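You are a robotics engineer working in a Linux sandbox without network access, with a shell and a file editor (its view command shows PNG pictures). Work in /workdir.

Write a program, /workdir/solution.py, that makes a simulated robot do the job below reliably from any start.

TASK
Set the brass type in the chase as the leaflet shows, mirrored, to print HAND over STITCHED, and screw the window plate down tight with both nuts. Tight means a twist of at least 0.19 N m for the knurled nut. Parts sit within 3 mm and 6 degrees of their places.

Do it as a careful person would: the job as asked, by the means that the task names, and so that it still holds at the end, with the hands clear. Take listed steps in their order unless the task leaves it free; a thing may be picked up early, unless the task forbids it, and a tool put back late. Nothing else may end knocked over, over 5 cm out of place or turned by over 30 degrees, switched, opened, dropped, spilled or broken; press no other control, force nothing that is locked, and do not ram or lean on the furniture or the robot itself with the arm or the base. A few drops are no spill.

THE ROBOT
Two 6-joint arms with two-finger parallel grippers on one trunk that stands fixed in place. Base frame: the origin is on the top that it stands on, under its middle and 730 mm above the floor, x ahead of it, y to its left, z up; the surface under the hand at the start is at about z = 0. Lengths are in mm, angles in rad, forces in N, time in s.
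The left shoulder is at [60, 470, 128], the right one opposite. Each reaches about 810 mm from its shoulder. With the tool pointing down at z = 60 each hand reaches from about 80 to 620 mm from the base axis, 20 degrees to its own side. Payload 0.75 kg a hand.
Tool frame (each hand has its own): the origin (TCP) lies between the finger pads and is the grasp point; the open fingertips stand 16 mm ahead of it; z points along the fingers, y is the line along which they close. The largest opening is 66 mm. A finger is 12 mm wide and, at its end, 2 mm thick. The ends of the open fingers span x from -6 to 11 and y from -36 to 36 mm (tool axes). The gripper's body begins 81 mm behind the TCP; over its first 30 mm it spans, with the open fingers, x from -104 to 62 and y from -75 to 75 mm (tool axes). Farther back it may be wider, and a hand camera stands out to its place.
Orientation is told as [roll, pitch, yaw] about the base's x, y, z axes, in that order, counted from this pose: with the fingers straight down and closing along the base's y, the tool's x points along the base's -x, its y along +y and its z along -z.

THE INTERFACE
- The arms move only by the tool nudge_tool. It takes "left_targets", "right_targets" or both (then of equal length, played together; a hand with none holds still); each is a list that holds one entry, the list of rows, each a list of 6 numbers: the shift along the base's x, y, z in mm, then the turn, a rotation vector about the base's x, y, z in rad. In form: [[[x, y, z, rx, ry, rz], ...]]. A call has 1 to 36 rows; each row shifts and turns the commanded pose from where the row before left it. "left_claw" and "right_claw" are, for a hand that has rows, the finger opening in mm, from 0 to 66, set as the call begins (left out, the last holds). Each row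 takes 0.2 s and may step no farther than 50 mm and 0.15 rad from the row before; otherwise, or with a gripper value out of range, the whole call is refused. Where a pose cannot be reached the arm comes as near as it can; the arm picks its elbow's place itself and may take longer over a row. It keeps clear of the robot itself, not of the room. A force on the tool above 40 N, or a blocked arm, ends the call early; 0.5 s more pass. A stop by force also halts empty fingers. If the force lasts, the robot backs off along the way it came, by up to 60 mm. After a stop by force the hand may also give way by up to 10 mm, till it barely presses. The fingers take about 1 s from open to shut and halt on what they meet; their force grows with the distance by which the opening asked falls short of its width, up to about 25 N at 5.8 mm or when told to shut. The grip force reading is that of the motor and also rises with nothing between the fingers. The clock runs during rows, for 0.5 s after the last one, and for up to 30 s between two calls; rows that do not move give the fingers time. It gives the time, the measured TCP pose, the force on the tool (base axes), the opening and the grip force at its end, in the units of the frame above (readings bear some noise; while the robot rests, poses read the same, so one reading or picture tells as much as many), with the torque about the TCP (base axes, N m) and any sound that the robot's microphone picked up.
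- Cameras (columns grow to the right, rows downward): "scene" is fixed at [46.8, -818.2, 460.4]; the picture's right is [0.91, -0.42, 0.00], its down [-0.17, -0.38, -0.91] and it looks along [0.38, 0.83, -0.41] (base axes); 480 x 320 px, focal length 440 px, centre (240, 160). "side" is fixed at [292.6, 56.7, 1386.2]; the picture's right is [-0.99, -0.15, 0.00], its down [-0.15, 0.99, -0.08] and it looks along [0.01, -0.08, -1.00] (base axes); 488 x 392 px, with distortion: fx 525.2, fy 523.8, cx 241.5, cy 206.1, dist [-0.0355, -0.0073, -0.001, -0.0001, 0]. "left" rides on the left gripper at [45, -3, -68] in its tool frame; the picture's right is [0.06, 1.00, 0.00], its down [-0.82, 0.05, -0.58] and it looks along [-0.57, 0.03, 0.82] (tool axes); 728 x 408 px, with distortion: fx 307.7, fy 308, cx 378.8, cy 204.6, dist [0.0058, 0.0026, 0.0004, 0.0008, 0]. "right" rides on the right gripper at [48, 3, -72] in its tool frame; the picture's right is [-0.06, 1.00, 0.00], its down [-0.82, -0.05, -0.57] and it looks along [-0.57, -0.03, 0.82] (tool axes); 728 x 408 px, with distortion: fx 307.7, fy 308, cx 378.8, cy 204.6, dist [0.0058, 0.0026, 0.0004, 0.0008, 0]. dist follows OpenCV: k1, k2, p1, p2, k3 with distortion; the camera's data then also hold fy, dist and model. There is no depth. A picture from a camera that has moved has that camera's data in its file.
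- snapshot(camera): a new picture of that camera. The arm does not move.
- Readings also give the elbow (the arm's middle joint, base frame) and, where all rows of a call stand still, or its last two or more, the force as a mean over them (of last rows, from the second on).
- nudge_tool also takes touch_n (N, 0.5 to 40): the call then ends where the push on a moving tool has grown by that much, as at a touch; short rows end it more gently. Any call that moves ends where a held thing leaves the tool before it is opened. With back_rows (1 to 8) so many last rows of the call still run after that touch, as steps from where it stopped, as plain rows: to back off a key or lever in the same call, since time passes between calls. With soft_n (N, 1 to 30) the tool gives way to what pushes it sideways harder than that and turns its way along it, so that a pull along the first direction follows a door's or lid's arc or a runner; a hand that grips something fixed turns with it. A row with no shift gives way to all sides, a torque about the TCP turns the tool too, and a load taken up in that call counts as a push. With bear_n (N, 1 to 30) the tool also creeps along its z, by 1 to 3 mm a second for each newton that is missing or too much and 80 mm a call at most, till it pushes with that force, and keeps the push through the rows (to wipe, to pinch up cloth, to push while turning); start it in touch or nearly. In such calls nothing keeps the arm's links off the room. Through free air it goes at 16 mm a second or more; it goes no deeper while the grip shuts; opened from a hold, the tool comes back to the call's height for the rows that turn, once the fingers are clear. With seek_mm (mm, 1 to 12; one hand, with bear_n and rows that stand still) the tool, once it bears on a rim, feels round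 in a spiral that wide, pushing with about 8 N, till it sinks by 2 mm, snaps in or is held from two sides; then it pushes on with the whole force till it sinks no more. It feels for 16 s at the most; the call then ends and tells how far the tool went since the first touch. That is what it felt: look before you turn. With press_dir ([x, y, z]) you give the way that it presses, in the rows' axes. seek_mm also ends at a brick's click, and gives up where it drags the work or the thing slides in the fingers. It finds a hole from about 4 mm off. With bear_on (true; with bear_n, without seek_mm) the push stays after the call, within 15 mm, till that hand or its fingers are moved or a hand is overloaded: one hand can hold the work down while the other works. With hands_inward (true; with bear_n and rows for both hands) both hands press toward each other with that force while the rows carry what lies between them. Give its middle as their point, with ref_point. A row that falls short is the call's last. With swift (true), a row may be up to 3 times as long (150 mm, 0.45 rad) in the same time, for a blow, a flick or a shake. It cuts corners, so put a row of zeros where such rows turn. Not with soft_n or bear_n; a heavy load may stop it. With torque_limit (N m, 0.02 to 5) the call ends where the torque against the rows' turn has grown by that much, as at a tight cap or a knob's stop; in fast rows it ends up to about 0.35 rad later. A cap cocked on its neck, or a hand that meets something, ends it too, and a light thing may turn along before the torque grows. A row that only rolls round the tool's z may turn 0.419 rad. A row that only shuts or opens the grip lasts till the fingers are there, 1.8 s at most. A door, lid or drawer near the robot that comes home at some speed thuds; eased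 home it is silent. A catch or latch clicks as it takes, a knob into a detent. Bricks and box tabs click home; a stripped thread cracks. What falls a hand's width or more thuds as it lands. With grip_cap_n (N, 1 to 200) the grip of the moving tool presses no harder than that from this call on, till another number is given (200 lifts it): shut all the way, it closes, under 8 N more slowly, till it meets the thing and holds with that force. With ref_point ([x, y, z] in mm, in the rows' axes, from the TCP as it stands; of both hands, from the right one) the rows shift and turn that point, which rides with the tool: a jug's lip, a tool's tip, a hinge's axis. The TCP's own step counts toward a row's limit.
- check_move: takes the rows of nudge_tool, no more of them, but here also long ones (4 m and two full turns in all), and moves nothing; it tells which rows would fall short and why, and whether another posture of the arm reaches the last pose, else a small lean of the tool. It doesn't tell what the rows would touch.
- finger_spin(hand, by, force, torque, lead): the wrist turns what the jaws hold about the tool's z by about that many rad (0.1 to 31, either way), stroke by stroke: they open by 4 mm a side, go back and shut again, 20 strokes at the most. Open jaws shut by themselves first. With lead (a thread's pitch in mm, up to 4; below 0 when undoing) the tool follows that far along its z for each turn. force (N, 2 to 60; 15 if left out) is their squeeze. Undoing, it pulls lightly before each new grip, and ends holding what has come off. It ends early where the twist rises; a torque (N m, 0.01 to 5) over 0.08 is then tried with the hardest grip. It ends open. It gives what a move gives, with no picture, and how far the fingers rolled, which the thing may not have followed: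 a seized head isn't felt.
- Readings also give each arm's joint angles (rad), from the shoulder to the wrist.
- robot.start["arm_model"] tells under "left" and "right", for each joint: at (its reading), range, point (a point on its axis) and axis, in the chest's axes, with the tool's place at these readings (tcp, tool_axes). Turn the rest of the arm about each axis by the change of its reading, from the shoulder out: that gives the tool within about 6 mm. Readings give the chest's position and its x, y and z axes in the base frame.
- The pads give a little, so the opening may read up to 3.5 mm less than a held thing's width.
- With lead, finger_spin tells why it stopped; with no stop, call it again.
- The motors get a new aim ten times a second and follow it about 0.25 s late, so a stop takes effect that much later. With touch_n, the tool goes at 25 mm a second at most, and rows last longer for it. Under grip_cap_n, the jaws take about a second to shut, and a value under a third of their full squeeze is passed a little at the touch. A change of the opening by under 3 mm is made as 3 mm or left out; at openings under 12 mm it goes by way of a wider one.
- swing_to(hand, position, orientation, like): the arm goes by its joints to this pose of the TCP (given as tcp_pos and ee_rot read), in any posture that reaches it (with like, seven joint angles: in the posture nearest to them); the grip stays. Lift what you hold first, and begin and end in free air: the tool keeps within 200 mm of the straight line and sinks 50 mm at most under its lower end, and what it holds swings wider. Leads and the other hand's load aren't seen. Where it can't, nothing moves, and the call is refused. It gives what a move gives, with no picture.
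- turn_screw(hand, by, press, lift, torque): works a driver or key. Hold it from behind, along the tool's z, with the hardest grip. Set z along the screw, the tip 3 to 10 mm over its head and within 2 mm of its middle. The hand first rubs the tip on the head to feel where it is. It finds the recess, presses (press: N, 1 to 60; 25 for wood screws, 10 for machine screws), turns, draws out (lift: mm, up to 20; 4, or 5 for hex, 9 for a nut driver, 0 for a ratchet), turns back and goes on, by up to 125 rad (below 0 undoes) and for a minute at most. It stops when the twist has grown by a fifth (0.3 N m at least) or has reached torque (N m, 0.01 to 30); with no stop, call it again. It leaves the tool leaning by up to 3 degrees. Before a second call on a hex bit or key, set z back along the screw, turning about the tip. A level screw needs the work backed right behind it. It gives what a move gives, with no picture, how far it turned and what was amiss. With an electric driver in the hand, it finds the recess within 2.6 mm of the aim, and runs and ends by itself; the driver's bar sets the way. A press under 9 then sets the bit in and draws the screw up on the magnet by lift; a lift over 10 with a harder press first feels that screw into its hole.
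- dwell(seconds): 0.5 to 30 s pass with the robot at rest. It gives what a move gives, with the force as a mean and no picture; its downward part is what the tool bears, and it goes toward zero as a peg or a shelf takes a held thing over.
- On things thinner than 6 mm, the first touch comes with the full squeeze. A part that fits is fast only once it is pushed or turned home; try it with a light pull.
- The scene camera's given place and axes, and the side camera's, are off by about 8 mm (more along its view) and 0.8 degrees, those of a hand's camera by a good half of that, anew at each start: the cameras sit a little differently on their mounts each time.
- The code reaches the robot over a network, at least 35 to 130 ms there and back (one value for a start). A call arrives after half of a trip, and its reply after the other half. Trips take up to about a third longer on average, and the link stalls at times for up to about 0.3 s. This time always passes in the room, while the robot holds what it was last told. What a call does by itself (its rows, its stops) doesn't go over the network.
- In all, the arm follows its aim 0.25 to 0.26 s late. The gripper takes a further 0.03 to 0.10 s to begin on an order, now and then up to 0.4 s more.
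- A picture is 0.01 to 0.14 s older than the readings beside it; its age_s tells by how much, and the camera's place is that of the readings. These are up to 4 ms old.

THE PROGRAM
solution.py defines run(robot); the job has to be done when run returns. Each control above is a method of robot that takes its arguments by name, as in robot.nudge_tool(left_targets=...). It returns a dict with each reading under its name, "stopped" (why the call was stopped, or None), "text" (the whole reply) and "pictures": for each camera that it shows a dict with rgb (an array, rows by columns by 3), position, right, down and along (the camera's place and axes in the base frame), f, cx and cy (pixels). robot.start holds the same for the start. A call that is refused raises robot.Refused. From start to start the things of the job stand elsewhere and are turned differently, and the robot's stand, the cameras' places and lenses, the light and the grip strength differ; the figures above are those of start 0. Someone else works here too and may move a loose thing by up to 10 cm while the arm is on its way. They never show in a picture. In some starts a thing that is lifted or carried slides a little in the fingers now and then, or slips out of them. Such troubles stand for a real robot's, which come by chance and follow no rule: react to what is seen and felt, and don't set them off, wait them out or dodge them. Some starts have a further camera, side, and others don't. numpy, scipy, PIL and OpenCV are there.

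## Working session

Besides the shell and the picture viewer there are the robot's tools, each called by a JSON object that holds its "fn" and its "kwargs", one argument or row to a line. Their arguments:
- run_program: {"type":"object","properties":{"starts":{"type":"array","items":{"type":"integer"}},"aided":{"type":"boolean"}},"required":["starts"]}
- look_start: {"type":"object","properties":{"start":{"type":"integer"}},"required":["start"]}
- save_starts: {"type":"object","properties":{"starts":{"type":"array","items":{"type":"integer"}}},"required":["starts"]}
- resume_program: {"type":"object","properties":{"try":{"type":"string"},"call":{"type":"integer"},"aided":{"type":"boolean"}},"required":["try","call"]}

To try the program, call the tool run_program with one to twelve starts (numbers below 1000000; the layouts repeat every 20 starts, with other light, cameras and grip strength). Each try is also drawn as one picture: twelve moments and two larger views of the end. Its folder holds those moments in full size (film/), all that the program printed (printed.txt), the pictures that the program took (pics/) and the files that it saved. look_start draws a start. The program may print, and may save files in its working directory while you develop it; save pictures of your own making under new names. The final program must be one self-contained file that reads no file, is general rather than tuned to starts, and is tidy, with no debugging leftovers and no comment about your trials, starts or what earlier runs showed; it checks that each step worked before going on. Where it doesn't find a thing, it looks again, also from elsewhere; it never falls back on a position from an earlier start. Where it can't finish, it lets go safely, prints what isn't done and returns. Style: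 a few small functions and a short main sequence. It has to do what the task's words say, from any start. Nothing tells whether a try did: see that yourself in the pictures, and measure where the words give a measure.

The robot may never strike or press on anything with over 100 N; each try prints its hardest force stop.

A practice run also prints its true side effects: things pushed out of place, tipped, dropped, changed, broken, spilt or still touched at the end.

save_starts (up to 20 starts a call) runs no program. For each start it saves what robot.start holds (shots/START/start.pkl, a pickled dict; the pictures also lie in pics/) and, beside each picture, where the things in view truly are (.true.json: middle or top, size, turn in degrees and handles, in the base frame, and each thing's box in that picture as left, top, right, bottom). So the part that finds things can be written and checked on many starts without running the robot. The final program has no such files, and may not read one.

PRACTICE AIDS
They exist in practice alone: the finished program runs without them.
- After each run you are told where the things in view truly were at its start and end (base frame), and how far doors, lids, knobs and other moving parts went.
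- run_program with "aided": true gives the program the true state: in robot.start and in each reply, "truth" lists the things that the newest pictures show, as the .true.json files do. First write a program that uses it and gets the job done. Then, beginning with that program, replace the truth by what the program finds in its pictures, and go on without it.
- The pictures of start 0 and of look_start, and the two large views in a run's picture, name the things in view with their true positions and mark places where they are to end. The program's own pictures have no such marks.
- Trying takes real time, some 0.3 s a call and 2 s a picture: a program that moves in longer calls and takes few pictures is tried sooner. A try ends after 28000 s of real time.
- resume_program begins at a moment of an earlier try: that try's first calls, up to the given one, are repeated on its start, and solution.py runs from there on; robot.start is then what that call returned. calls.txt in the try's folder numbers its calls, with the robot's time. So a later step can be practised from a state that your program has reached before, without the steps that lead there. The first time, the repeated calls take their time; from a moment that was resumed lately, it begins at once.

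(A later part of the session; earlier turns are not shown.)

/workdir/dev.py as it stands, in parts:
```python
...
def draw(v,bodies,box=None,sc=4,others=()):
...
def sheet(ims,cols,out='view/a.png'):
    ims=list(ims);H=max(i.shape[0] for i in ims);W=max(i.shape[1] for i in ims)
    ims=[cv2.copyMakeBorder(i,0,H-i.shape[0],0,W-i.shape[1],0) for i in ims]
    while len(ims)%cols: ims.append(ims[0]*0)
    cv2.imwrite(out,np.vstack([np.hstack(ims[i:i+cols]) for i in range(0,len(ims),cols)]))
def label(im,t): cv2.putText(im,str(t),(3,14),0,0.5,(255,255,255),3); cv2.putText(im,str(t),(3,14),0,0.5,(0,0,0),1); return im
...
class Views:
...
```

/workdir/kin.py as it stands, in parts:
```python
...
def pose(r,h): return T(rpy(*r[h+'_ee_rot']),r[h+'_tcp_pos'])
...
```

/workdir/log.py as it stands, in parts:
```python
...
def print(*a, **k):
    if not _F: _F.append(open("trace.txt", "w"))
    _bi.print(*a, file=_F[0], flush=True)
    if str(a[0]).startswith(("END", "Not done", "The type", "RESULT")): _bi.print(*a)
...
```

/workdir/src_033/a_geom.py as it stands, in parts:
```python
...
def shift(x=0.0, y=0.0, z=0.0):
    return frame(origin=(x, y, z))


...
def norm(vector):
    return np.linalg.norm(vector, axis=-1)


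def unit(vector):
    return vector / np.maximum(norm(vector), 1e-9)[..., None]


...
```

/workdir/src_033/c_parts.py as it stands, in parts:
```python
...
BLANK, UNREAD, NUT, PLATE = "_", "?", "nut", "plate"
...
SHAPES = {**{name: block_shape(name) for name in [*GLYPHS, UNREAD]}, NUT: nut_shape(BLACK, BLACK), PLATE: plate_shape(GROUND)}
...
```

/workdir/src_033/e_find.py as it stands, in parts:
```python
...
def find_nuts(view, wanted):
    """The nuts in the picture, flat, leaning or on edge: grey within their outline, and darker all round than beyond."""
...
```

```bash
cd /workdir; for s in 2 3 5 7 10 11 12 13 15 16 17; do echo "#### $s"; sed -n '/== nut/,$p' runs/033_start$s/trace.txt | grep -v "^    v\|stroke\|held v\|TEXT" | sed 's/fit \[.*//; s/ x \[.*//; s/(left hand)//; s/(right hand)//; s/; the commanded.*//' | awk '/NUT v/{printf "%s ", $6; n=1; next} /TIGHTEN/{printf "T%s ", $2; n=1; next} {if(n)print ""; n=0; print}' | cut -c1-130; done > /tmp/o.txt; wc /tmp/o.txt; head -150 /tmp/o.txt
```

```text
  408  4475 21646 /tmp/o.txt
#### 2
== nut 17  t=779 view 195 real 1297 cpu 88
  sight v195 nut~0.1 [ 126 -314    5  -94] 0.98 -> None
  sight v196 nut~0.6 [  83  334    7 -180] 0.98 -> nut~0.6 [ 86 342  12 177] 0.96
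  pick left skew 0.6 cost 10.35 direct 0 lean 0.17 op 36
  ASIDE v201 nut~0.0 [320  80  28 -68] 1.00
  sight v202 nut~0.0 [320  80  28 -68] 1.00 -> nut~0.0 [324  87  22 161] 0.99
  pick left skew 0.0 cost 1.22 direct 1 lean None op 40
  ASIDE v209 nut [ 320 -100   19   90] 1.00
  sight v210 nut [ 320 -100   19   90] 1.00 -> nut [ 316 -107   21    6] 1.01
  pick right skew 0.0 cost 0.18 direct 1 lean None op 40
6.9 6.0 5.1 4.3 3.2 2.5 1.6 T0.41 
== nut 18  t=993 view 226 real 1657 cpu 104
  SEARCH ['nut'] near [251.5 145.2  42.2] view 226
  sight v244 nut~0.0 [ 129 -312    9  139] 0.87 -> nut~0.0 [ 132 -321   10   72] 0.98
  pick right skew 0.0 cost 1.89 direct 1 lean None op 40
  ASIDE v249 nut [ 180  180   20 -120] 1.00
  sight v250 nut [ 180  180   20 -120] 1.00 -> nut [169 182  20  -1] 1.01
  pick left skew 0.0 cost 0.36 direct 1 lean None op 40
0.4 
  sight v261 nut~-1.0 [249 147  42   1] 1.00 -> nut~-1.0 [247 153  39   1] 0.91
  pick left skew 0.0 cost 1.30 direct 1 lean None op 40
  ASIDE v265 nut~-0.0 [320 160  28  60] 1.00
  sight v266 nut~-0.0 [320 160  28  60] 1.00 -> nut~0.0 [315 154  32 134] 0.69
  pick left skew 0.0 cost 1.25 direct 1 lean None op 40
  ASIDE v270 nut [340 120  19 120] 1.00
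  sight v271 nut [340 120  19 120] 1.00 -> nut [335 113  20  -1] 1.01
  sight v272 nut [335 113  20  -1] 1.01 -> nut [334 112  19   1] 1.00
  pick left skew 0.0 cost 0.03 direct 1 lean None op 40
   TROUBLE stopped in row 1 : the held thing left the tool
  sight v276 nut [334 113  15   1] 0.00 -> nut [336 110  19   2] 1.00
  pick left skew 0.0 cost 0.04 direct 1 lean None op 40
6.5 5.7 4.6 3.8 2.9 1.9 T0.07 1.4 T0.06 1.0 T0.30 0.5 T0.53 
The type is set and both nuts are tight.
   TROUBLE None
END t=1354 calls 813 views 299 real 2278 cpu 137 mem 349
#### 3
== nut 17  t=704 view 191 real 1255 cpu 79
  sight v191 nut [150 200  13  61] 1.00 -> nut [166 199  29  -2] 1.02
  pick left skew 0.0 cost 3.21 direct 0 lean None op 40
  ASIDE v197 nut [380 -20  19 120] 1.00
  sight v198 nut [380 -20  19 120] 1.00 -> nut [382 -16  21   2] 1.00
  pick right skew 0.0 cost 0.24 direct 1 lean None op 40
6.5 5.6 4.8 3.8 3.0 2.0 T0.05 1.4 T0.14 0.6 T0.43 
== nut 18  t=907 view 220 real 1613 cpu 89
  sight v220 nut~0.1 [ 124 -245    9  173] 0.96 -> nut~0.0 [ 127 -250   10  146] 0.96
  pick right skew 0.0 cost 1.26 direct 1 lean None op 40
  ASIDE v225 nut [ 260  160   20 -120] 1.00
  sight v226 nut [ 260  160   20 -120] 1.00 -> nut [253 158  21   3] 0.97
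  sight v227 nut [253 158  21   3] 0.97 -> nut [254 158  20   4] 1.00
  pick left skew 0.0 cost 0.07 direct 1 lean None op 40
   TROUBLE the chase is not where it was
  FIND CHASE
  ASIDE v244 nut [260 140  19 -60] 1.00
  sight v245 nut [260 140  19 -60] 1.00 -> nut [255 134  22  -3] 1.02
  pick left skew 0.0 cost 0.40 direct 1 lean None op 40
6.7 6.0 4.9 4.2 3.3 2.2 1.5 T0.06 0.8 T0.35 
The type is set and both nuts are tight.
   TROUBLE None
END t=1179 calls 718 views 268 real 2113 cpu 107 mem 354
#### 5
== nut 17  t=790 view 219 real 1389 cpu 102
  sight v219 nut [ 74 225  10  -1] 0.93 -> nut~0.0 [ 69 241  10 112] 0.87
  sight v220 nut~0.0 [ 69 241  10 112] 0.87 -> nut~0.0 [ 70 250  10 109] 0.97
  pick left skew 0.0 cost 1.20 direct 1 lean None op 40
  ASIDE v227 nut [ 320 -120   19   90] 1.00
  sight v228 nut [ 320 -120   19   90] 1.00 -> nut [ 307 -116   24    3] 1.02
  pick right skew 0.0 cost 0.19 direct 1 lean None op 40
6.9 6.1 5.0 4.2 3.3 2.3 1.5 T0.25 0.9 
   TROUBLE stopped in row 1 : the held thing left the tool
1.0 
     ROLL STOP tighten -0.30 j6 -0.82 op 0.0 stopped in row 1 : the held thing left the tool; the comma
T0.21 0.9 T0.26 1.0 T0.22 1.0 T0.28 
== nut 18  t=1073 view 261 real 1912 cpu 116
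  sight v261 nut~0.6 [ 86 -14  12 174] 0.93 -> nut~0.7 [ 85 -11  13 179] 0.92
  pick left skew 0.0 cost 4.32 direct 1 lean None op 40
  ASIDE v266 nut [340 160  20 120] 1.00
  sight v267 nut [340 160  20 120] 1.00 -> nut [334 140  21  -4] 1.01
  pick left skew 0.0 cost 0.35 direct 1 lean None op 40
6.1 5.2 4.3 3.4 2.5 1.6 T0.06 1.2 T0.06 0.5 T0.28 0.1 T0.31 
The type is set and both nuts are tight.
   TROUBLE None
END t=1284 calls 868 views 294 real 2305 cpu 131 mem 337
#### 7
== nut 17  t=1022 view 258 real 1751 cpu 129
  sight v258 nut [101 275  33   0] 0.99 -> nut [106 276  25 -17] 1.00
  pick left skew 0.0 cost 0.36 direct 1 lean None op 40
6.6 
     ROLL STOP screw_down -5.85 j6 0.73 op 0.0 stopped in row 7 : the held thing left the tool; the comman
6.3 5.5 4.6 3.7 2.8 1.9 T0.05 1.3 T0.04 0.7 T0.35 
== nut 18  t=1203 view 285 real 2076 cpu 136
  sight v285 nut [59 24 15  2] 0.86 -> nut [ 65  21  15 118] 0.82
  pick left skew 0.0 cost 3.70 direct 0 lean None op 40
   TROUBLE stopped in row 1 : the force on the tool passed its limit at 47 N (the readings are from after the stop)
  sight v288 nut [ 65  21  15 118] 0.82 -> nut [64 22 11  0] 0.87
  pick left skew 0.0 cost 3.41 direct 0 lean None op 40
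  ASIDE v294 nut [240 200  20 -60] 1.00
  sight v295 nut [240 200  20 -60] 1.00 -> nut [236 201  22   3] 1.01
  pick left skew 0.0 cost 0.39 direct 1 lean None op 40
0.5 
  sight v305 nut~-1.0 [251 145  44   6] 1.00 -> nut~-1.0 [249 152  42   6] 0.91
  pick left skew 0.0 cost 1.07 direct 1 lean None op 40
  ASIDE v310 nut~0.0 [300 200  28 -90] 1.00
  sight v311 nut~0.0 [300 200  28 -90] 1.00 -> nut~0.7 [ 293  188   36 -176] 0.87
  sight v312 nut~0.7 [ 293  188   36 -176] 0.87 -> nut~0.0 [289 195  25 106] 0.81
  pick left skew 0.0 cost 2.23 direct 1 lean None op 35
  ASIDE v317 nut [340 120  20 121] 1.00
  sight v318 nut [340 120  20 121] 1.00 -> nut [331 124  23   0] 0.98
  sight v319 nut [331 124  23   0] 0.98 -> nut [331 124  22  -1] 1.00
  pick left skew 0.0 cost 0.03 direct 1 lean None op 40
0.7 
  sight v334 nut~-1.0 [251 145  44   6] 1.00 -> nut~-1.0 [252 154  41   6] 0.94
  pick left skew 0.0 cost 1.14 direct 1 lean None op 40
  ASIDE v340 nut~0.0 [260 220  28 -90] 1.00
  sight v341 nut~0.0 [260 220  28 -90] 1.00 -> nut~0.7 [ 253  205   35 -174] 0.86
  sight v342 nut~0.7 [ 253  205   35 -174] 0.86 -> nut~0.4 [251 213  26 175] 0.85
  pick left skew 0.0 cost 0.59 direct 1 lean None op 40
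   TROUBLE the nut is not where it was
  sight v344 nut~0.4 [251 213  26 175] 0.85 -> nut~0.0 [259 220  24 113] 0.93
  sight v345 nut~0.0 [259 220  24 113] 0.93 -> nut~0.0 [251 213  29 128] 0.61
  pick left skew 0.0 cost 1.65 direct 1 lean None op 40
  ASIDE v350 nut [340 120  19 120] 1.00
  sight v351 nut [340 120  19 120] 1.00 -> nut [333 125  23   0] 1.00
  sight v352 nut [333 125  23   0] 1.00 -> nut [333 124  22   0] 0.97
  pick left skew 0.0 cost 0.02 direct 1 lean None op 40
0.8 
  sight v361 nut~-1.0 [251 145  44   6] 1.00 -> nut~-1.0 [252 154  41   6] 0.95
  pick left skew 0.0 cost 1.19 direct 1 lean None op 40
  ASIDE v369 nut~0.0 [340 160  28   0] 1.00
  sight v370 nut~0.0 [340 160  28   0] 1.00 -> nut~0.0 [325 165  29 -32] 0.95
  pick left skew 0.0 cost 1.47 direct 1 lean None op 40
  ASIDE v375 nut [340 100  19 120] 1.00
  sight v376 nut [340 100  19 120] 1.00 -> nut [329 105  21   3] 0.98
  sight v377 nut [329 105  21   3] 0.98 -> nut [331 104  28  -2] 1.01
  pick left skew 0.0 cost 0.07 direct 1 lean None op 40
6.6 6.1 5.0 
     ROLL STOP screw_down -5.85 j6 0.83 op 16.8 stopped in row 7 : the torque grew by the amount asked; the
4.9 4.0 3.2 2.2 1.3 T0.35 
The type is set and both nuts are tight.
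   TROUBLE None
END t=1762 calls 1071 views 397 real 2906 cpu 189 mem 334
#### 10
== nut 17  t=743 view 190 real 1283 cpu 95
  sight v190 nut [ 173 -106   24    5] 1.00 -> nut [173 -82  20   4] 1.03
  pick right skew 0.0 cost 0.22 direct 1 lean None op 40
7.1 6.0 4.9 4.4 3.5 2.5 1.7 T0.29 1.3 T0.36 
== nut 18  t=890 view 212 real 1549 cpu 102
  sight v212 nut [198 102  25   0] 0.91 -> nut [186  78  21   3] 1.00
  pick left skew 0.0 cost 0.07 direct 1 lean None op 40
5.8 5.2 4.4 3.1 2.4 T0.06 1.7 T0.06 1.0 T0.05 0.5 T0.29 0.1 T0.37 
```

```bash
cd /workdir; cat > /tmp/a.py <<'EOF'
from dev import *
ims=[]
for r,idx in (('033_start14',[220,221,246,247,280,281]),('033_start7',[311,312,341,342,344,345]),('033_start2',[202,266])):
    V=Views(r)
    for i in idx:
        v=V[i]; c=v.hand@shift(8,0,-75)
        ns=find_nuts(v,lambda p:norm(p[:2]-c[:2,3])<70)
        if ns:
            t=ns[0]; ims.append(label(draw(v,[(SHAPES[NUT],t.pose)],sc=3),'%d z%.2f q%.2f'%(i,t.pose[2,2],t.quality)))
            print(r,i,t.pose[:3,2],unit(t.pose[:3,3]-v.eye))
sheet(ims,5)
EOF
./py /tmp/a.py
```

```text
033_start14 220 [-0.83 -0.08  0.55] [-0.24  0.11 -0.97]
033_start14 221 [-1.    0.    0.03] [-0.04 -0.05 -1.  ]
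033_start14 246 [-0.83 -0.12  0.55] [-0.24  0.13 -0.96]
033_start14 247 [-0.98 -0.03  0.18] [-0.04 -0.05 -1.  ]
033_start14 280 [-0.82 -0.18  0.54] [-0.24  0.17 -0.96]
033_start14 281 [-1.   -0.06  0.08] [ 0.15 -0.03 -0.99]
033_start7 311 [-0.74  0.08  0.67] [-0.28 -0.09 -0.96]
033_start7 312 [-1.   -0.02  0.01] [-0.16  0.06 -0.99]
033_start7 341 [-0.74  0.11  0.66] [-0.29 -0.12 -0.95]
033_start7 342 [-0.9  -0.03  0.43] [-0.17  0.07 -0.98]
033_start7 344 [-1.   -0.01  0.02] [ 0.79  0.06 -0.61]
033_start2 202 [-1.   -0.01  0.04] [ 0.2   0.04 -0.98]
```

View /workdir/view/a.png

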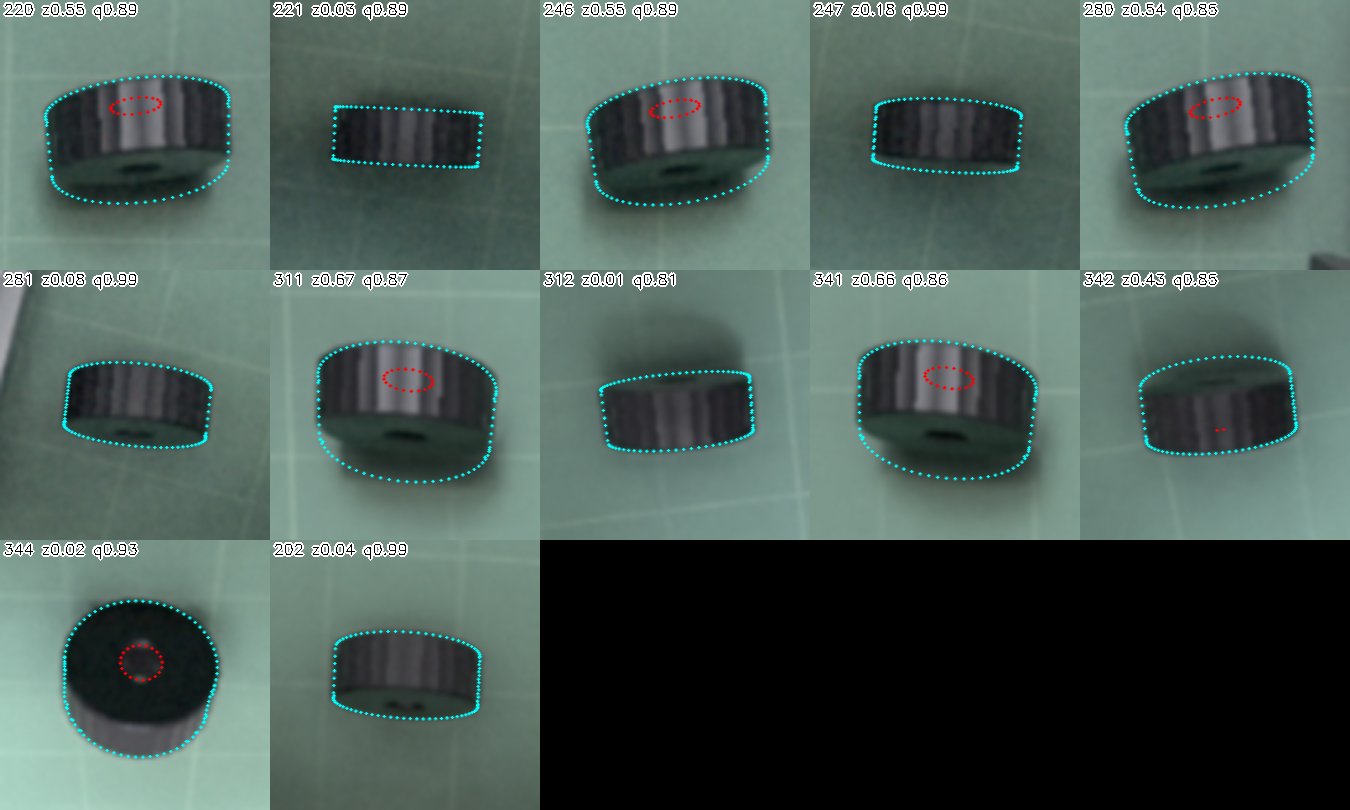

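```bash
cd /workdir; cat > c1.py <<'EOF'
from dev import *
import sys
for run in sys.argv[1:]:
    L=pickle.load(open(f'runs/{run}/log.pkl','rb')); last=None; out=[]
    for i,l in enumerate(L):
        c=[t for t in l['truth'] if 'chase' in t['name']]
        if not c: continue
        p=np.r_[c[0]['centre'][:2],c[0]['yaw']]
        if last is not None and (norm(p[:2]-last[:2])>2.5 or abs(p[2]-last[2])>1.5): out.append('  v%d-%d n%d %s/%s %s %s'%(li,i,l['count'],L[li]['tag'],l['tag'],l['h'][0],(p-last).round(0)))
        last,li=p,i
    print(run); print('\n'.join(out))
EOF
./py c1.py $(cd runs; ls -d 033_start*)
```

```text
033_start10

033_start11

033_start12
  v277-278 n18 surround_nut/surround_nut r [-2. -3. -1.]
  v278-279 n18 surround_nut/surround_nut r [-2. -3. -1.]
  v280-281 n18 surround_nut/surround_nut r [-2. -2. -1.]
  v281-282 n18 surround_nut/surround_nut r [-1. -3. -1.]
  v282-283 n18 surround_nut/surround_nut r [-2. -3.  0.]
  v284-285 n18 surround_nut/surround_nut r [-2. -3. -2.]
  v286-287 n18 surround_nut/surround_nut r [-3. -3. -1.]
033_start13

033_start14
  v150-151 n11 set_block/set_block r [-5. -7.  1.]
033_start15
  v232-233 n17 surround_nut/screw_down l [-6. -3.  3.]
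  v238-239 n17 surround_nut/screw_down l [-5.  6.  2.]
  v242-243 n17 surround_nut/surround_nut l [ 6. -8. -2.]
  v260-261 n18 surround_nut/screw_down r [-2. -8. -1.]
  v264-265 n18 surround_nut/screw_down r [-2.  5. -1.]
  v268-269 n18 surround_nut/screw_down r [-2.  4. -1.]
  v271-272 n18 surround_nut/surround_nut r [-2.  6. -1.]
  v277-278 n18 surround_nut/surround_nut r [-2.  7. -1.]
  v284-285 n18 surround_nut/screw_down r [ 0. 11. -1.]
  v288-289 n18 surround_nut/screw_down r [0. 8. 1.]
  v292-293 n18 surround_nut/surround_nut r [ 0.  5. -1.]
  v296-297 n18 surround_nut/surround_nut r [-1.  9. -1.]
033_start16
  v224-225 n13 set_block/set_block l [ 2. -2.  0.]
  v297-298 n17 surround_nut/screw_down r [ 0.  6. -1.]
  v310-311 n17 surround_nut/screw_down r [4. 9. 0.]
  v314-315 n17 surround_nut/screw_down r [ 1.  8. -1.]
  v417-418 n18 surround_nut/surround_nut l [ 2. -2. -2.]
  v436-437 n18 surround_nut/surround_nut l [ 4. -3. -2.]
033_start17
  v233-234 n17 pick/pick r [-2. -7.  0.]
  v250-251 n17 surround_nut/surround_nut r [-2.  6.  0.]
033_start2

033_start3

033_start5
  v246-247 n17 surround_nut/screw_down r [-3.  8. -1.]
  v250-251 n17 surround_nut/surround_nut r [-2.  9. -1.]
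  v254-255 n17 surround_nut/surround_nut r [ 0.  5. -1.]
  v257-258 n17 surround_nut/surround_nut r [0. 4. 0.]
033_start7
  v268-269 n17 surround_nut/surround_nut l [ 6. -4.  2.]
  v390-391 n18 surround_nut/surround_nut l [ 4. -3. -2.]
```

```bash
cd /workdir; sed -n '/== nut 17/,$p' runs/033_start15/trace.txt | cut -c1-185 | sed 's/stopped in row//; s/; the comma.*//' | head -150
```

```text
== nut 17  t=913 view 220 real 1558 cpu 117
  sight v220 nut [208  91  16 -48] 1.02 -> nut [205  93  20 173] 1.00
  pick left skew 0.0 cost 0.27 direct 1 lean None op 40 x [-1.3 -9.9  0.3] z [-1.4  0.5  9.9]
   held v223 op 25.0 off [ 0.7 -0.1 -1.   0.  -1.   0.1]
    v224 [ -0.3  -0.5  43.9   0.5   0.  -89.4] q 0.74 0.91/507 C [334.4   4.9  29.8  90.2] F [-2  4 -1]
    v225 [  0.4  -0.6  10.    1.2   0.6 -90. ] q 0.80 0.77/319 C [333.9   4.8  30.6  90.2] F [0 0 1]
    v226 [  0.1   0.5   6.3  -0.4  -0.2 -89.9] q 0.89 0.78/312 C [333.9   4.9  30.5  90.2] F [-1  4 12]
    v227 None q 0.00 0.79/341 C [333.9   4.9  30.5  90.2] F [-1  2  0]
    v228 None q 0.00 0.78/330 C [333.7   4.8  30.3  90.2] F [ 4 -5 -1]
   NUT v228 h 6.3 -> 6.8 fit [-0.6 -0.3  6.6  0.1  0.6 -0. ] q 0.91/120 hand [ 0.9 -1.4 19.3 -0.3 -0.2  0.1]
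     stroke op 22.0
    v229 None q 0.00 0.76/342 C [332.2   5.   30.1  91.1] F [-1  2  0]
    v230 None q 0.00 0.78/335 C [332.    4.8  30.2  91. ] F [ 3 -5 -1]
   NUT v230 h 5.9 -> 6.0 fit [-0.7  0.1  5.8 -0.   0.2  0. ] q 0.90/118 hand [-0.5 -0.  16.5 -0.2  0.1 -0.1]
     stroke op 24.5
    v231 None q 0.00 0.79/339 C [332.4   4.9  30.3  91.1] F [1 0 1]
   NUT v231 h 5.1 -> 5.1 fit [-0.8  0.1  5.   0.3  0.3 -0. ] q 0.88/115 hand [ 0.9 -1.6 18.7 -0.2  0.  -0.1]
     stroke op 24.5
    v232 None q 0.00 0.77/333 C [332.9   4.5  30.3  90.7] F [-3  4 -1]
   NUT v232 h 4.2 -> 4.2 fit [-0.8  0.1  4.1  0.2  0.4 -0. ] q 0.87/116 hand [-0.2 -0.8 18.7 -0.  -0.2  0.3]
     ROLL STOP screw_down -5.85 j6 -2.84 op 0.0  15 (left hand): the held thing left the tool
     ROLL STOP roll_open 3.81 j6 -1.15 op 37.1  6 (left hand): the torque grew by the amount asked; the
   TROUBLE the open fingers have met something
    v233 None q 0.00 0.84/512 C [327.6   2.   29.8  93.7] F [ 3 -4 -1]
    v234 None q 0.00 0.85/589 C [327.6   2.   29.9  93.6] F [ 3 -3 -1]
    v235 None q 0.00 0.79/319 C [326.5   2.2  30.4  93.7] F [ 4 -4 -2]
   NUT v235 h 6.3 -> 3.6 fit [-0.9  0.1  3.4 -0.1 -0.   0. ] q 0.83/110 hand [ 1.4 -1.5 13.8  0.1  0.  -0. ]
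     stroke op 25.4
    v236 None q 0.00 0.75/314 C [326.8   2.   30.1  93.7] F [0 0 0]
   NUT v236 h 2.7 -> 2.6 fit [-1.   0.1  2.6 -0.1  0.   0. ] q 0.88/118 hand [ 0.1 -1.  14.8  0.1  0.  -0.5]
     stroke op 24.5
    v237 None q 0.00 0.77/315 C [326.6   1.9  30.3  93.8] F [-1  1 -1]
   NUT v237 h 1.7 -> 1.7 fit [-1.   0.   1.7  0.   0.1 -0. ] q 0.89/120 hand [ 1.  -0.5 15.2  0.1  0.1 -0.4]
     TIGHTEN 0.05 op 23.9 -0.51:0.05 -0.81:0.05 -1.11:0.04 -1.41:0.02 -1.71:0.03 -2.01:0.05 -2.31:0.05 -2.62:0.04
    v238 None q 0.00 0.77/320 C [327.    1.8  30.3  93.7] F [-2  2  0]
   NUT v238 h 1.7 -> 1.1 fit [-1.   0.1  1.1 -0.1  0.   0. ] q 0.88/119 hand [ 1.1 -0.5 16.   0.1 -0.1 -0. ]
   TROUBLE  1 (left hand): the held thing left the tool
    v239 None q 0.00 0.86/577 C [323.    7.1  29.7  95.8] F [ 2 -3  0]
    v240 None q 0.00 0.86/600 C [323.    7.   29.9  95.8] F [ 2 -5  0]
    v241 None q 0.00 0.78/313 C [322.    7.2  30.5  95.7] F [ 4 -4 -1]
   NUT v241 h 6.3 -> 0.9 fit [-1.   0.   0.9  0.2  0.2 -0. ] q 0.88/121 hand [ 1.7 -2.1 14.5 -0.  -0.1 -0.2]
     TIGHTEN 0.29 op 24.5 0.86:0.20 0.80:0.21 0.74:0.16 0.68:0.13 0.62:0.08 0.34:0.34 0.27:0.29 0.22:0.36
    v242 None q 0.00 0.79/325 C [322.    6.9  30.5  95.8] F [-1  2 -1]
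   NUT v242 h 0.9 -> 0.8 fit [-1.   0.1  0.8  0.2  0.  -0. ] q 0.85/115 hand [ 1.3 -0.9 15.5 -0.   0.3 -0.1]
     TIGHTEN 0.12 op 3.4 1.03:0.01 0.75:0.29 0.69:0.27 0.62:0.12 0.55:0.09 0.25:0.04 -0.05:-0.08
    v243 None q 0.00 0.77/251 C [328.4  -0.7  30.3  93.6] F [-2 -4  0]
    v244 None q 0.00 0.78/313 C [327.8  -0.6  30.2  93.4] F [ 3 -4 -2]
   NUT v244 h 0.8 -> 1.0 fit [-1.1  0.   1.   0.1 -0.  -0. ] q 0.87/118 hand [ 1.5 -0.3 15.1  0.  -0.1  0.2]
     TIGHTEN 0.29 op 24.5 -0.44:0.29 -0.51:0.17 -0.56:0.23 -0.63:0.14 -0.69:0.15 -0.76:0.06 -1.04:0.31 -1.10:0.29
== nut 18  t=1140 view 245 real 1972 cpu 127
  sight v245 nut [ 186 -195    3    3] 1.00 -> nut [ 177 -193    5   -1] 0.95
  pick right skew 0.0 cost 0.04 direct 1 lean None op 40 x [10.  -0.2  0.6] z [-0.6  0.  10. ]
   held v248 op 23.9 off [-0.4  0.   0.6 -0.1 -0.2 -0.3]
    v249 [-8.3  4.8 43.2  0.5 -0.6 91.1] q 0.76 0.79/442 C [332.4   7.9  30.5  92.7] F [-4 -5 -1]
    v250 [ 0.8 -0.4 10.3  0.3 -0.2 89.8] q 0.65 0.85/346 C [330.8   7.3  30.7  92.8] F [-1  0 -3]
    v251 [-0.4 -0.7  6.5  0.1 -0.1 90.7] q 0.55 0.84/322 C [330.3   7.7  30.5  92.8] F [ 0 -1 12]
    v252 None q 0.00 0.85/357 C [330.4   7.9  30.6  92.8] F [2 4 0]
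   NUT v252 h 6.3 -> 6.8 fit [-0.8  0.3  6.7 -0.2 -0.4 -0. ] q 0.75/96 hand [ 0.3  0.2 19.6 -0.3 -0.1 -0.2]
     stroke op 24.5
    v253 None q 0.00 0.84/355 C [330.    7.6  30.7  92.9] F [0 1 0]
   NUT v253 h 5.9 -> 5.8 fit [-0.8  0.3  5.8 -0.1 -0.4 -0. ] q 0.73/94 hand [ 0.2 -0.  18.9 -0.3  0.1 -0.1]
     stroke op 24.5
    v254 None q 0.00 0.83/344 C [329.9   7.7  30.8  92.9] F [0 0 0]
   NUT v254 h 4.9 -> 4.9 fit [-0.8  0.3  4.8 -0.2 -0.2 -0. ] q 0.73/94 hand [ 0.7  0.1 18.6 -0.3 -0.2 -0.4]
     stroke op 24.5
    v255 None q 0.00 0.83/345 C [329.8   7.8  30.8  93. ] F [-1  0  1]
    v256 None q 0.00 0.78/354 C [330.    7.9  30.9  92.8] F [ 4  6 -1]
   NUT v256 h 4.0 -> 4.1 fit [-0.8  0.3  4.  -0.  -0.2 -0. ] q 0.78/104 hand [ 0.9  1.1 16.  -0.1 -0.2 -0.1]
     stroke op 24.5
    v257 None q 0.00 0.83/343 C [330.    7.7  30.7  92.8] F [ 0 -1  0]
   NUT v257 h 3.2 -> 3.3 fit [-0.8  0.3  3.2 -0.  -0.1 -0. ] q 0.73/95 hand [ 0.2  0.2 17.6 -0.1 -0.  -0.4]
     stroke op 24.5
    v258 None q 0.00 0.83/333 C [329.9   8.   30.8  93. ] F [-1 -1 -1]
   NUT v258 h 2.4 -> 2.4 fit [-0.9  0.3  2.4  0.2  0.1  0. ] q 0.73/98 hand [ 0.8 -0.1 16.3 -0.4 -0.  -0.1]
     stroke op 24.5
    v259 None q 0.00 0.81/361 C [329.9   7.9  30.6  92.9] F [ 0  1 -1]
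    v260 None q 0.00 0.83/312 C [329.9   7.8  30.7  92.8] F [ 3  5 -1]
   NUT v260 h 1.5 -> 1.3 fit [-0.7  0.3  1.3 -0.1 -0.1 -0. ] q 0.72/95 hand [ 1.2 -0.1 14.5 -0.2  0.  -0.2]
   TROUBLE  1 (right hand): the held thing left the tool
    v261 None q 0.00 0.81/532 C [329.9   0.4  30.4  91.5] F [4 6 1]
    v262 None q 0.00 0.82/509 C [329.9   0.3  30.6  91.5] F [4 6 0]
    v263 None q 0.00 0.82/387 C [328.8  -0.1  30.8  91.7] F [ 4  6 -1]
    v264 None q 0.00 0.71/347 C [328.1  -0.5  30.8  91.7] F [ 4  6 -1]
   NUT v264 h 6.3 -> 0.6 fit [-0.7  0.4  0.6  0.1 -0.1  0. ] q 0.84/114 hand [-1.5  0.3 14.9 -0.3  0.2  0.1]
   TROUBLE  1 (right hand): the held thing left the tool
    v265 None q 0.00 0.83/600 C [327.9   5.2  30.9  90.7] F [5 6 0]
    v266 None q 0.00 0.83/601 C [328.5   4.9  30.8  90.7] F [ 2  0 -2]
    v267 None q 0.00 0.84/404 C [326.5   5.   30.4  90.7] F [ 0 -2  0]
    v268 None q 0.00 0.78/365 C [325.9   4.7  30.9  90.9] F [0 1 2]
   NUT v268 h 6.3 -> 0.8 fit [-0.7  0.4  0.8  0.   0.1  0. ] q 0.86/118 hand [-0.2 -1.  15.4  0.3  0.1 -0.1]
   TROUBLE  1 (right hand): the held thing left the tool
    v269 None q 0.00 0.81/557 C [326.3   9.7  30.8  90.1] F [ 2  4 -1]
    v270 None q 0.00 0.81/555 C [326.4   9.4  30.9  90.1] F [5 6 0]
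    v271 None q 0.00 0.75/352 C [324.    9.4  30.9  90.2] F [5 5 0]
   NUT v271 h 6.3 -> 0.9 fit [-0.6  0.3  0.9 -0.  -0.  -0. ] q 0.86/119 hand [-2.1 -1.1 15.9 -0.   0.3 -0. ]
     ROLL STOP tighten -0.30 j6 -1.40 op 0.0  1 (right hand): the held thing left the tool
     TIGHTEN 0.03 op 0.0 1.79:0.19 1.72:0.03 1.42:0.03 2.11:-0.02 1.83:0.17 1.76:0.11 1.69:0.03 1.40:0.02
    v272 None q 0.00 0.71/231 C [322.   15.3  31.8  89.3] F [4 2 0]
    v273 None q 0.00 0.83/361 C [322.3  14.8  30.6  89.3] F [4 6 0]
    v274 None q 0.00 0.82/335 C [321.7  15.2  31.1  89.4] F [-1  0 -3]
   NUT v274 h 0.9 -> 1.1 fit [-0.6  0.2  1.1  0.2  0.3  0. ] q 0.84/111 hand [-0.4 -0.5 14.8 -0.3  0.5 -0. ]
     TIGHTEN 0.27 op 20.7 1.68:0.28 1.61:0.19 1.56:0.11 1.49:0.06 1.20:0.22 1.14:0.16 1.07:0.14 1.01:0.12
    v275 None q 0.00 0.71/253 C [321.   16.   31.7  89.1] F [ 6  3 -1]
    v276 None q 0.00 0.81/355 C [321.4  15.5  30.9  88.7] F [4 6 0]
    v277 None q 0.00 0.85/352 C [320.6  15.8  31.2  88.8] F [-1 -1 -2]
   NUT v277 h 1.1 -> 1.1 fit [-0.6  0.3  1.1  0.1  0.3  0. ] q 0.84/117 hand [ 0.1 -1.  17.1  0.   0.3 -0.1]
     ROLL STOP tighten -0.06 j6 -1.24 op 0.0  1 (right hand): the held thing left the tool
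     TIGHTEN 0.20 op 0.0 2.07:0.03 1.78:0.22 1.73:0.25 1.66:0.20 1.59:0.00 1.31:0.18 1.24:0.02
    v278 None q 0.00 0.69/230 C [318.8  22.4  32.7  87.6] F [ 4 -1 -2]
    v279 None q 0.00 0.80/390 C [319.5  22.6  30.9  87.8] F [ 4  6 -1]
    v280 None q 0.00 0.85/319 C [318.2  22.4  31.1  87.9] F [-2 -5 -1]
    v281 None q 0.00 0.70/331 C [318.3  22.6  31.1  87.8] F [-3 -6 -1]
    v282 None q 0.00 0.85/331 C [318.4  22.7  31.   87.8] F [ 4  6 -1]
   NUT v282 h 1.1 -> 1.0 fit [-0.5  0.3  1.   0.1  0.3  0. ] q 0.80/104 hand [ 0.9 -0.1 14.1 -0.1  0.2  0.1]
     TIGHTEN 0.18 op 20.9 1.64:0.26 1.58:0.18 1.52:0.16 1.45:0.15 1.39:0.06 1.09:0.13 1.03:0.13 0.97:0.16
    v283 None q 0.00 0.76/266 C [318.1  24.4  31.5  87.7] F [ 4  4 -1]
    v284 None q 0.00 0.84/324 C [318.3  24.3  31.2  87.8] F [4 5 0]
   NUT v284 h 1.0 -> 1.1 fit [-0.4  0.3  1.1  0.1  0.4  0. ] q 0.82/111 hand [ 1.1  1.5 16.3 -0.   0.   0.1]
     ROLL STOP tighten -0.30 j6 -0.78 op 0.0  1 (right hand): the held thing left the tool
     TIGHTEN 0.22 op 0.0 1.71:0.29 1.64:0.25 1.57:0.17 1.51:0.17 1.44:0.04 1.16:0.22 1.08:0.03 0.78:0.01
     ROLL STOP roll_open 1.32 j6 -1.88 op 37.1  4 (right hand): the torque grew by the amount asked; th
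   TROUBLE the open fingers have met something
    v285 None q 0.00 0.81/556 C [320.3  34.5  30.8  87.2] F [5 6 0]
    v286 None q 0.00 0.77/523 C [320.2  34.6  30.7  87.2] F [2 2 0]
    v287 None q 0.00 0.69/414 C [318.5  34.7  30.8  87.2] F [0 0 1]
    v288 None q 0.00 0.71/342 C [318.1  34.4  31.   87.3] F [ 2  5 -1]
   NUT v288 h 6.3 -> 1.4 fit [-0.6  0.1  1.3  0.2  0.7  0. ] q 0.80/113 hand [ 0.3 -0.1 14.6  0.1 -0.  -0.1]
   TROUBLE  1 (right hand): the held thing left the tool
    v289 None q 0.00 0.80/546 C [320.5  42.5  30.5  87.2] F [5 6 0]
    v290 None q 0.00 0.79/536 C [320.5  42.5  30.4  87.2] F [ 2  4 -1]
    v291 None q 0.00 0.85/415 C [318.9  42.3  30.7  87.3] F [1 1 1]
    v292 None q 0.00 0.78/353 C [318.3  42.   31.   87.3] F [4 6 0]
   NUT v292 h 6.3 -> 1.7 fit [-0.6  0.   1.6  0.3  0.7  0. ] q 0.79/108 hand [ 0.   0.6 14.9  0.1  0.1  0. ]
     TIGHTEN 0.24 op 13.3 2.03:0.12 1.97:0.06 1.68:0.25 1.62:0.27 1.56:0.24 1.49:0.22 1.42:0.02 1.13:0.07
    v293 None q 0.00 0.72/233 C [317.7  48.   31.1  86.8] F [ 6  4 -2]
    v294 None q 0.00 0.83/400 C [318.   47.4  30.5  86.8] F [-3 -5 -1]
    v295 None q 0.00 0.85/323 C [317.2  47.3  31.   86.9] F [1 1 3]
   NUT v295 h 1.7 -> 1.5 fit [-0.5  0.   1.5  0.   0.7  0. ] q 0.79/106 hand [ 2.6 -0.5 15.9 -0.  -0.1  0.1]
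     TIGHTEN 0.28 op 24.1 1.28:0.07 1.00:0.28 0.93:0.25 0.87:0.22 0.80:0.14 0.75:0.15 0.68:0.09 0.41:0.31
    v296 None q 0.00 0.83/343 C [317.2  47.4  31.   86.8] F [1 1 0]
   NUT v296 h 1.5 -> 1.5 fit [-0.6 -0.   1.5 -0.2  0.5  0. ] q 0.83/115 hand [ 0.1 -1.5 16.8 -0.4  0.4  0.3]
     ROLL STOP tighten -0.30 j6 -0.73 op 0.0  1 (right hand): the held thing left the tool
     TIGHTEN 0.24 op 0.0 1.41:0.12 1.35:0.15 1.29:0.14 1.23:0.19 1.17:0.24 1.11:0.24 1.04:0.09 0.73:-0.03
    v297 None q 0.00 0.70/226 C [316.   57.   31.9  85.5] F [ 5  2 -2]
    v298 None q 0.00 0.81/363 C [316.   56.5  30.8  85.6] F [-2 -5 -1]
    v299 None q 0.00 0.84/343 C [315.4  56.4  31.   85.7] F [-1 -1 -3]
    v300 None q 0.00 0.86/330 C [315.2  56.4  31.2  85.8] F [ 4  7 -1]
   NUT v300 h 1.5 -> 1.5 fit [-0.5  0.   1.5  0.   0.7  0. ] q 0.83/115 hand [ 1.2  1.2 14.8 -0.2  0.1 -0.1]
     TIGHTEN 0.32 op 24.7 0.18:0.22 0.11:0.17 0.05:0.15 -0.01:0.08 -0.29:0.38 -0.36:0.37 -0.42:0.32 -0.48:0.27
The type is set and both nuts are tight.
```

```bash
cd /workdir; cat > t9.py <<'EOF'
from dev import *
import sys
for run in sys.argv[1:]:
    R=pickle.load(open(f'runs/{run}/reads.pkl','rb')); print('##',run); cur=[]
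    for k,r in enumerate(R):
        if r[8]=='w' and k+1<len(R):
            pass
    names=[r[8] for r in R]
    i=0
    while i<len(R):
        if names[i]=='w':
            j=i
            while j<len(R) and names[j]=='w': j+=1
            seg=R[i:j]
            d=[abs(b[2][5]-a[2][5]) for a,b in zip([R[i-1]]+seg,seg)]
            if len(seg)>=3 and max(d)<0.4 and seg[0][7]<30:
                a0=R[i-1][2][5]
                txt=' '.join('%.2f:%.0f'%(abs(r[2][5]-a0),100*r[5][2]) for r in seg[-13:])
                if max(r[5][2] for r in seg)>0.15: print('t%.0f op %.1f-%.1f n%d'%(seg[0][0],R[i-1][7],seg[-1][7],len(seg)),txt)
            i=j
        else: i+=1
EOF
./py t9.py 033_start2 033_start3 033_start5 033_start10 033_start11 033_start12 033_start13 033_start15 033_start16 033_start17 033_start7
```

```text
## 033_start2
t973 op 24.3-24.5 n21 2.45:2 2.75:3 3.04:5 3.35:5 3.64:12 3.70:16 3.76:24 3.82:21 3.88:22 3.94:30 3.99:42 4.05:45 4.11:41
t1321 op 24.3-24.3 n12 0.06:2 0.35:2 0.65:0 0.95:4 1.25:6 1.54:7 1.86:2 2.14:25 2.20:26 2.26:30 2.32:36 2.37:40
t1340 op 24.9-24.5 n7 0.04:26 0.10:18 0.16:17 0.23:8 0.49:57 0.56:59 0.61:53
## 033_start3
t874 op 24.7-24.7 n19 1.84:6 2.14:4 2.45:1 2.75:-1 3.05:1 3.34:2 3.64:4 3.94:8 4.25:8 4.54:13 4.60:14 4.66:17 4.72:19
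t900 op 24.5-24.3 n5 0.05:1 0.33:35 0.39:43 0.44:49 0.50:44
t1158 op 24.1-24.1 n13 0.05:0 0.35:5 0.65:3 0.94:12 1.01:11 1.06:17 1.12:14 1.18:24 1.23:22 1.29:29 1.35:35 1.40:43 1.46:45
## 033_start5
t951 op 24.3-24.3 n23 3.05:5 3.35:3 3.65:5 3.93:24 3.99:32 4.05:32 4.12:17 4.18:22 4.25:13 4.31:11 4.37:11 4.44:7 4.72:25
t976 op 24.7-9.9 n11 0.05:9 0.33:30 0.40:27 0.46:22 0.52:21 0.59:12 0.65:10 0.71:22 0.76:24 0.81:26 0.89:-3
t998 op 25.1-0.0 n8 0.05:11 0.12:-3 0.39:22 0.46:21 0.53:8 0.82:24 0.88:9 1.19:7
t1020 op 25.1-19.4 n9 0.05:9 0.34:26 0.40:28 0.46:22 0.52:19 0.59:10 0.65:8 0.95:9 1.24:26
t1036 op 25.1-20.9 n11 0.06:10 0.11:6 0.39:27 0.46:23 0.52:22 0.58:22 0.65:11 0.71:9 1.01:15 1.07:18 1.13:14
t1053 op 25.1-24.3 n22 1.06:28 1.12:20 1.19:22 1.25:19 1.32:9 1.59:25 1.66:23 1.72:25 1.78:23 1.85:11 1.91:15 1.97:8 2.24:41
t1251 op 24.3-24.3 n17 1.25:6 1.54:5 1.84:1 2.14:18 2.20:26 2.25:28 2.31:30 2.37:25 2.44:22 2.50:20 2.56:14 2.63:9 2.91:32
t1271 op 25.1-24.7 n6 0.05:15 0.11:8 0.39:31 0.44:36 0.50:31 0.57:32
## 033_start10
t858 op 24.8-23.8 n21 2.45:1 2.75:6 3.04:4 3.34:7 3.64:8 3.93:24 3.99:31 4.04:29 4.12:24 4.18:17 4.24:22 4.31:8 4.58:36
t882 op 24.1-24.8 n5 0.05:1 0.32:46 0.39:43 0.45:36 0.51:31
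t1030 op 24.8-23.8 n19 1.84:0 2.15:5 2.44:3 2.74:4 3.04:5 3.34:14 3.40:14 3.46:14 3.52:21 3.58:22 3.63:29 3.69:34 3.75:40
t1059 op 24.1-24.8 n4 0.03:41 0.09:48 0.15:37 0.21:33
## 033_start11
t1846 op 24.4-24.8 n17 1.24:8 1.54:6 1.84:4 2.14:1 2.44:1 2.74:7 3.04:2 3.34:8 3.63:21 3.69:27 3.74:34 3.81:31 3.87:27
t1867 op 24.4-24.4 n9 0.03:29 0.08:32 0.16:26 0.22:24 0.28:21 0.34:17 0.41:10 0.47:3 0.74:34
t2051 op 24.6-24.2 n13 0.05:2 0.35:4 0.64:16 0.70:17 0.76:20 0.82:27 0.87:27 0.94:23 1.01:16 1.07:13 1.13:6 1.40:34 1.46:34
t2067 op 24.2-17.2 n13 0.06:-1 0.33:30 0.40:25 0.47:11 0.52:17 0.59:11 0.64:24 0.70:36 0.76:33 0.82:25 0.89:14 0.95:9 1.25:3
## 033_start12
t827 op 24.2-23.9 n11 0.05:5 0.35:7 0.65:5 0.95:7 1.25:2 1.55:5 1.85:9 2.13:29 2.20:39 2.25:46 2.30:49
t1266 op 24.2-23.9 n14 0.35:6 0.65:5 0.95:5 1.26:5 1.55:2 1.85:15 1.91:22 1.97:23 2.02:25 2.08:34 2.14:35 2.19:47 2.25:51
## 033_start13
t1167 op 24.8-23.9 n14 0.34:0 0.65:7 0.95:3 1.25:1 1.55:0 1.85:2 2.15:5 2.45:6 2.74:6 3.04:2 3.34:6 3.65:5 3.93:23
t1186 op 24.6-24.6 n5 0.05:3 0.33:41 0.39:38 0.45:35 0.51:43
t1392 op 23.9-24.4 n14 0.35:2 0.65:0 0.94:1 1.24:9 1.54:11 1.60:15 1.66:19 1.72:19 1.77:21 1.83:28 1.89:34 1.95:43 2.01:46
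## 033_start15
t1055 op 24.1-10.3 n23 2.56:28 2.61:31 2.68:25 2.74:25 2.81:20 2.87:16 2.93:12 2.99:11 3.06:-1 3.35:23 3.40:22 3.47:6 3.77:4
t1092 op 24.1-24.5 n11 0.04:16 0.09:29 0.15:24 0.22:20 0.28:21 0.34:16 0.40:13 0.46:8 0.74:34 0.81:29 0.86:36
t1106 op 24.3-17.8 n7 0.05:1 0.33:29 0.39:27 0.46:12 0.52:9 0.83:4 1.12:-8
t1121 op 24.5-24.5 n20 0.94:19 1.01:17 1.07:17 1.13:11 1.19:6 1.47:29 1.55:17 1.60:23 1.66:14 1.73:15 1.80:6 2.07:31 2.14:29
t1256 op 23.9-10.1 n22 2.75:4 3.05:2 3.36:3 3.64:8 3.94:23 4.00:24 4.07:31 4.12:26 4.18:18 4.25:25 4.30:10 4.38:6 4.67:6
t1293 op 24.7-15.5 n5 0.05:1 0.33:20 0.40:20 0.47:4 0.76:2
t1310 op 24.8-9.4 n5 0.05:1 0.33:18 0.39:19 0.47:3 0.76:3
t1328 op 24.7-0.0 n5 0.06:-2 0.34:17 0.41:11 0.48:3 0.78:0
t1345 op 24.8-20.9 n11 0.05:6 0.33:31 0.40:27 0.46:28 0.53:19 0.58:11 0.65:6 0.94:22 1.00:16 1.07:14 1.13:12
t1364 op 24.8-0.0 n7 0.05:3 0.34:22 0.39:25 0.46:20 0.53:0 0.81:18 0.88:1
t1390 op 25.0-20.9 n11 0.05:10 0.11:6 0.39:28 0.45:26 0.51:18 0.58:16 0.64:15 0.71:6 1.01:13 1.07:13 1.13:16
t1409 op 25.0-0.0 n10 0.06:11 0.12:6 0.39:29 0.46:25 0.52:17 0.59:17 0.65:4 0.94:22 1.02:3 1.32:1
t1436 op 25.0-7.9 n9 0.04:14 0.11:8 0.39:24 0.46:24 0.52:19 0.58:3 0.87:18 0.94:7 1.25:1
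t1458 op 25.0-19.1 n8 0.05:12 0.11:6 0.39:25 0.46:27 0.52:24 0.58:22 0.65:2 0.94:7
t1473 op 25.0-24.3 n16 0.45:30 0.52:22 0.58:19 0.64:12 0.70:11 0.77:7 1.05:28 1.12:25 1.18:22 1.25:14 1.30:15 1.37:9 1.65:31
t1492 op 25.0-0.0 n14 0.11:12 0.17:5 0.46:23 0.52:27 0.58:23 0.65:12 0.71:15 0.77:14 0.83:19 0.88:24 0.94:24 1.02:9 1.32:-3
t1517 op 25.0-24.7 n26 1.30:13 1.37:8 1.65:22 1.72:25 1.78:20 1.83:22 1.90:17 1.97:15 2.03:8 2.30:38 2.37:37 2.43:32 2.50:27
## 033_start16
t1328 op 24.6-24.4 n11 0.04:17 0.10:21 0.16:27 0.21:26 0.29:19 0.35:19 0.40:15 0.47:14 0.53:8 0.80:36 0.88:31
t1344 op 24.4-8.0 n6 0.05:-2 0.33:28 0.40:23 0.46:13 0.52:4 0.82:7
t1382 op 24.4-20.6 n11 0.06:2 0.34:23 0.41:24 0.47:15 0.53:14 0.60:11 0.64:21 0.71:26 0.77:16 0.83:10 0.90:14
t1403 op 24.6-23.8 n14 0.34:25 0.41:24 0.46:20 0.53:14 0.59:10 0.65:5 0.93:30 1.00:30 1.06:30 1.13:14 1.19:11 1.25:17 1.31:27
t1432 op 24.8-7.0 n8 0.05:2 0.33:31 0.39:27 0.46:27 0.53:5 0.81:23 0.89:2 1.19:1
t1456 op 24.4-3.6 n4 0.06:4 0.34:19 0.42:8 0.71:1
t1474 op 24.8-23.2 n11 0.05:7 0.33:28 0.40:28 0.46:23 0.53:16 0.59:11 0.65:10 0.71:14 0.76:24 0.82:30 0.88:34
t1495 op 24.8-24.6 n10 0.05:3 0.32:30 0.39:26 0.45:24 0.52:22 0.58:14 0.64:14 0.70:8 0.98:27 1.05:26
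t1952 op 24.4-24.8 n14 0.35:2 0.63:21 0.69:24 0.75:29 0.81:24 0.88:21 0.94:15 1.00:20 1.07:11 1.13:9 1.40:38 1.47:35 1.54:27
t2016 op 24.0-20.2 n10 0.05:5 0.33:33 0.40:20 0.47:14 0.53:14 0.58:15 0.64:22 0.70:25 0.78:-10 1.06:14
t2051 op 24.4-18.2 n11 0.05:11 0.11:10 0.17:24 0.22:24 0.29:24 0.34:31 0.40:29 0.47:8 0.77:27 0.84:-6 1.15:-14
t2106 op 24.6-19.6 n8 0.05:7 0.34:28 0.40:19 0.47:7 0.76:19 0.82:27 0.89:7 1.17:42
t2133 op 24.6-19.4 n8 0.04:3 0.32:33 0.39:32 0.45:25 0.53:4 0.81:23 0.89:1 1.17:32
## 033_start17
t1088 op 24.3-24.3 n16 0.95:7 1.25:2 1.55:4 1.85:3 2.15:3 2.45:6 2.75:5 3.04:17 3.10:25 3.15:30 3.21:35 3.27:44 3.32:38
t1302 op 23.7-24.0 n12 0.06:2 0.35:3 0.65:-1 0.95:1 1.25:7 1.55:8 1.84:5 2.14:7 2.42:32 2.48:42 2.54:41 2.60:44
## 033_start7
t1192 op 24.5-24.1 n10 0.06:3 0.34:10 0.41:9 0.70:16 0.76:21 0.82:22 0.88:30 0.94:35 0.99:40 1.05:38
t1743 op 24.5-24.1 n13 0.05:1 0.34:2 0.65:0 0.94:6 1.24:2 1.54:5 1.84:7 2.15:3 2.44:8 2.73:35 2.79:35 2.85:36 2.90:43
```

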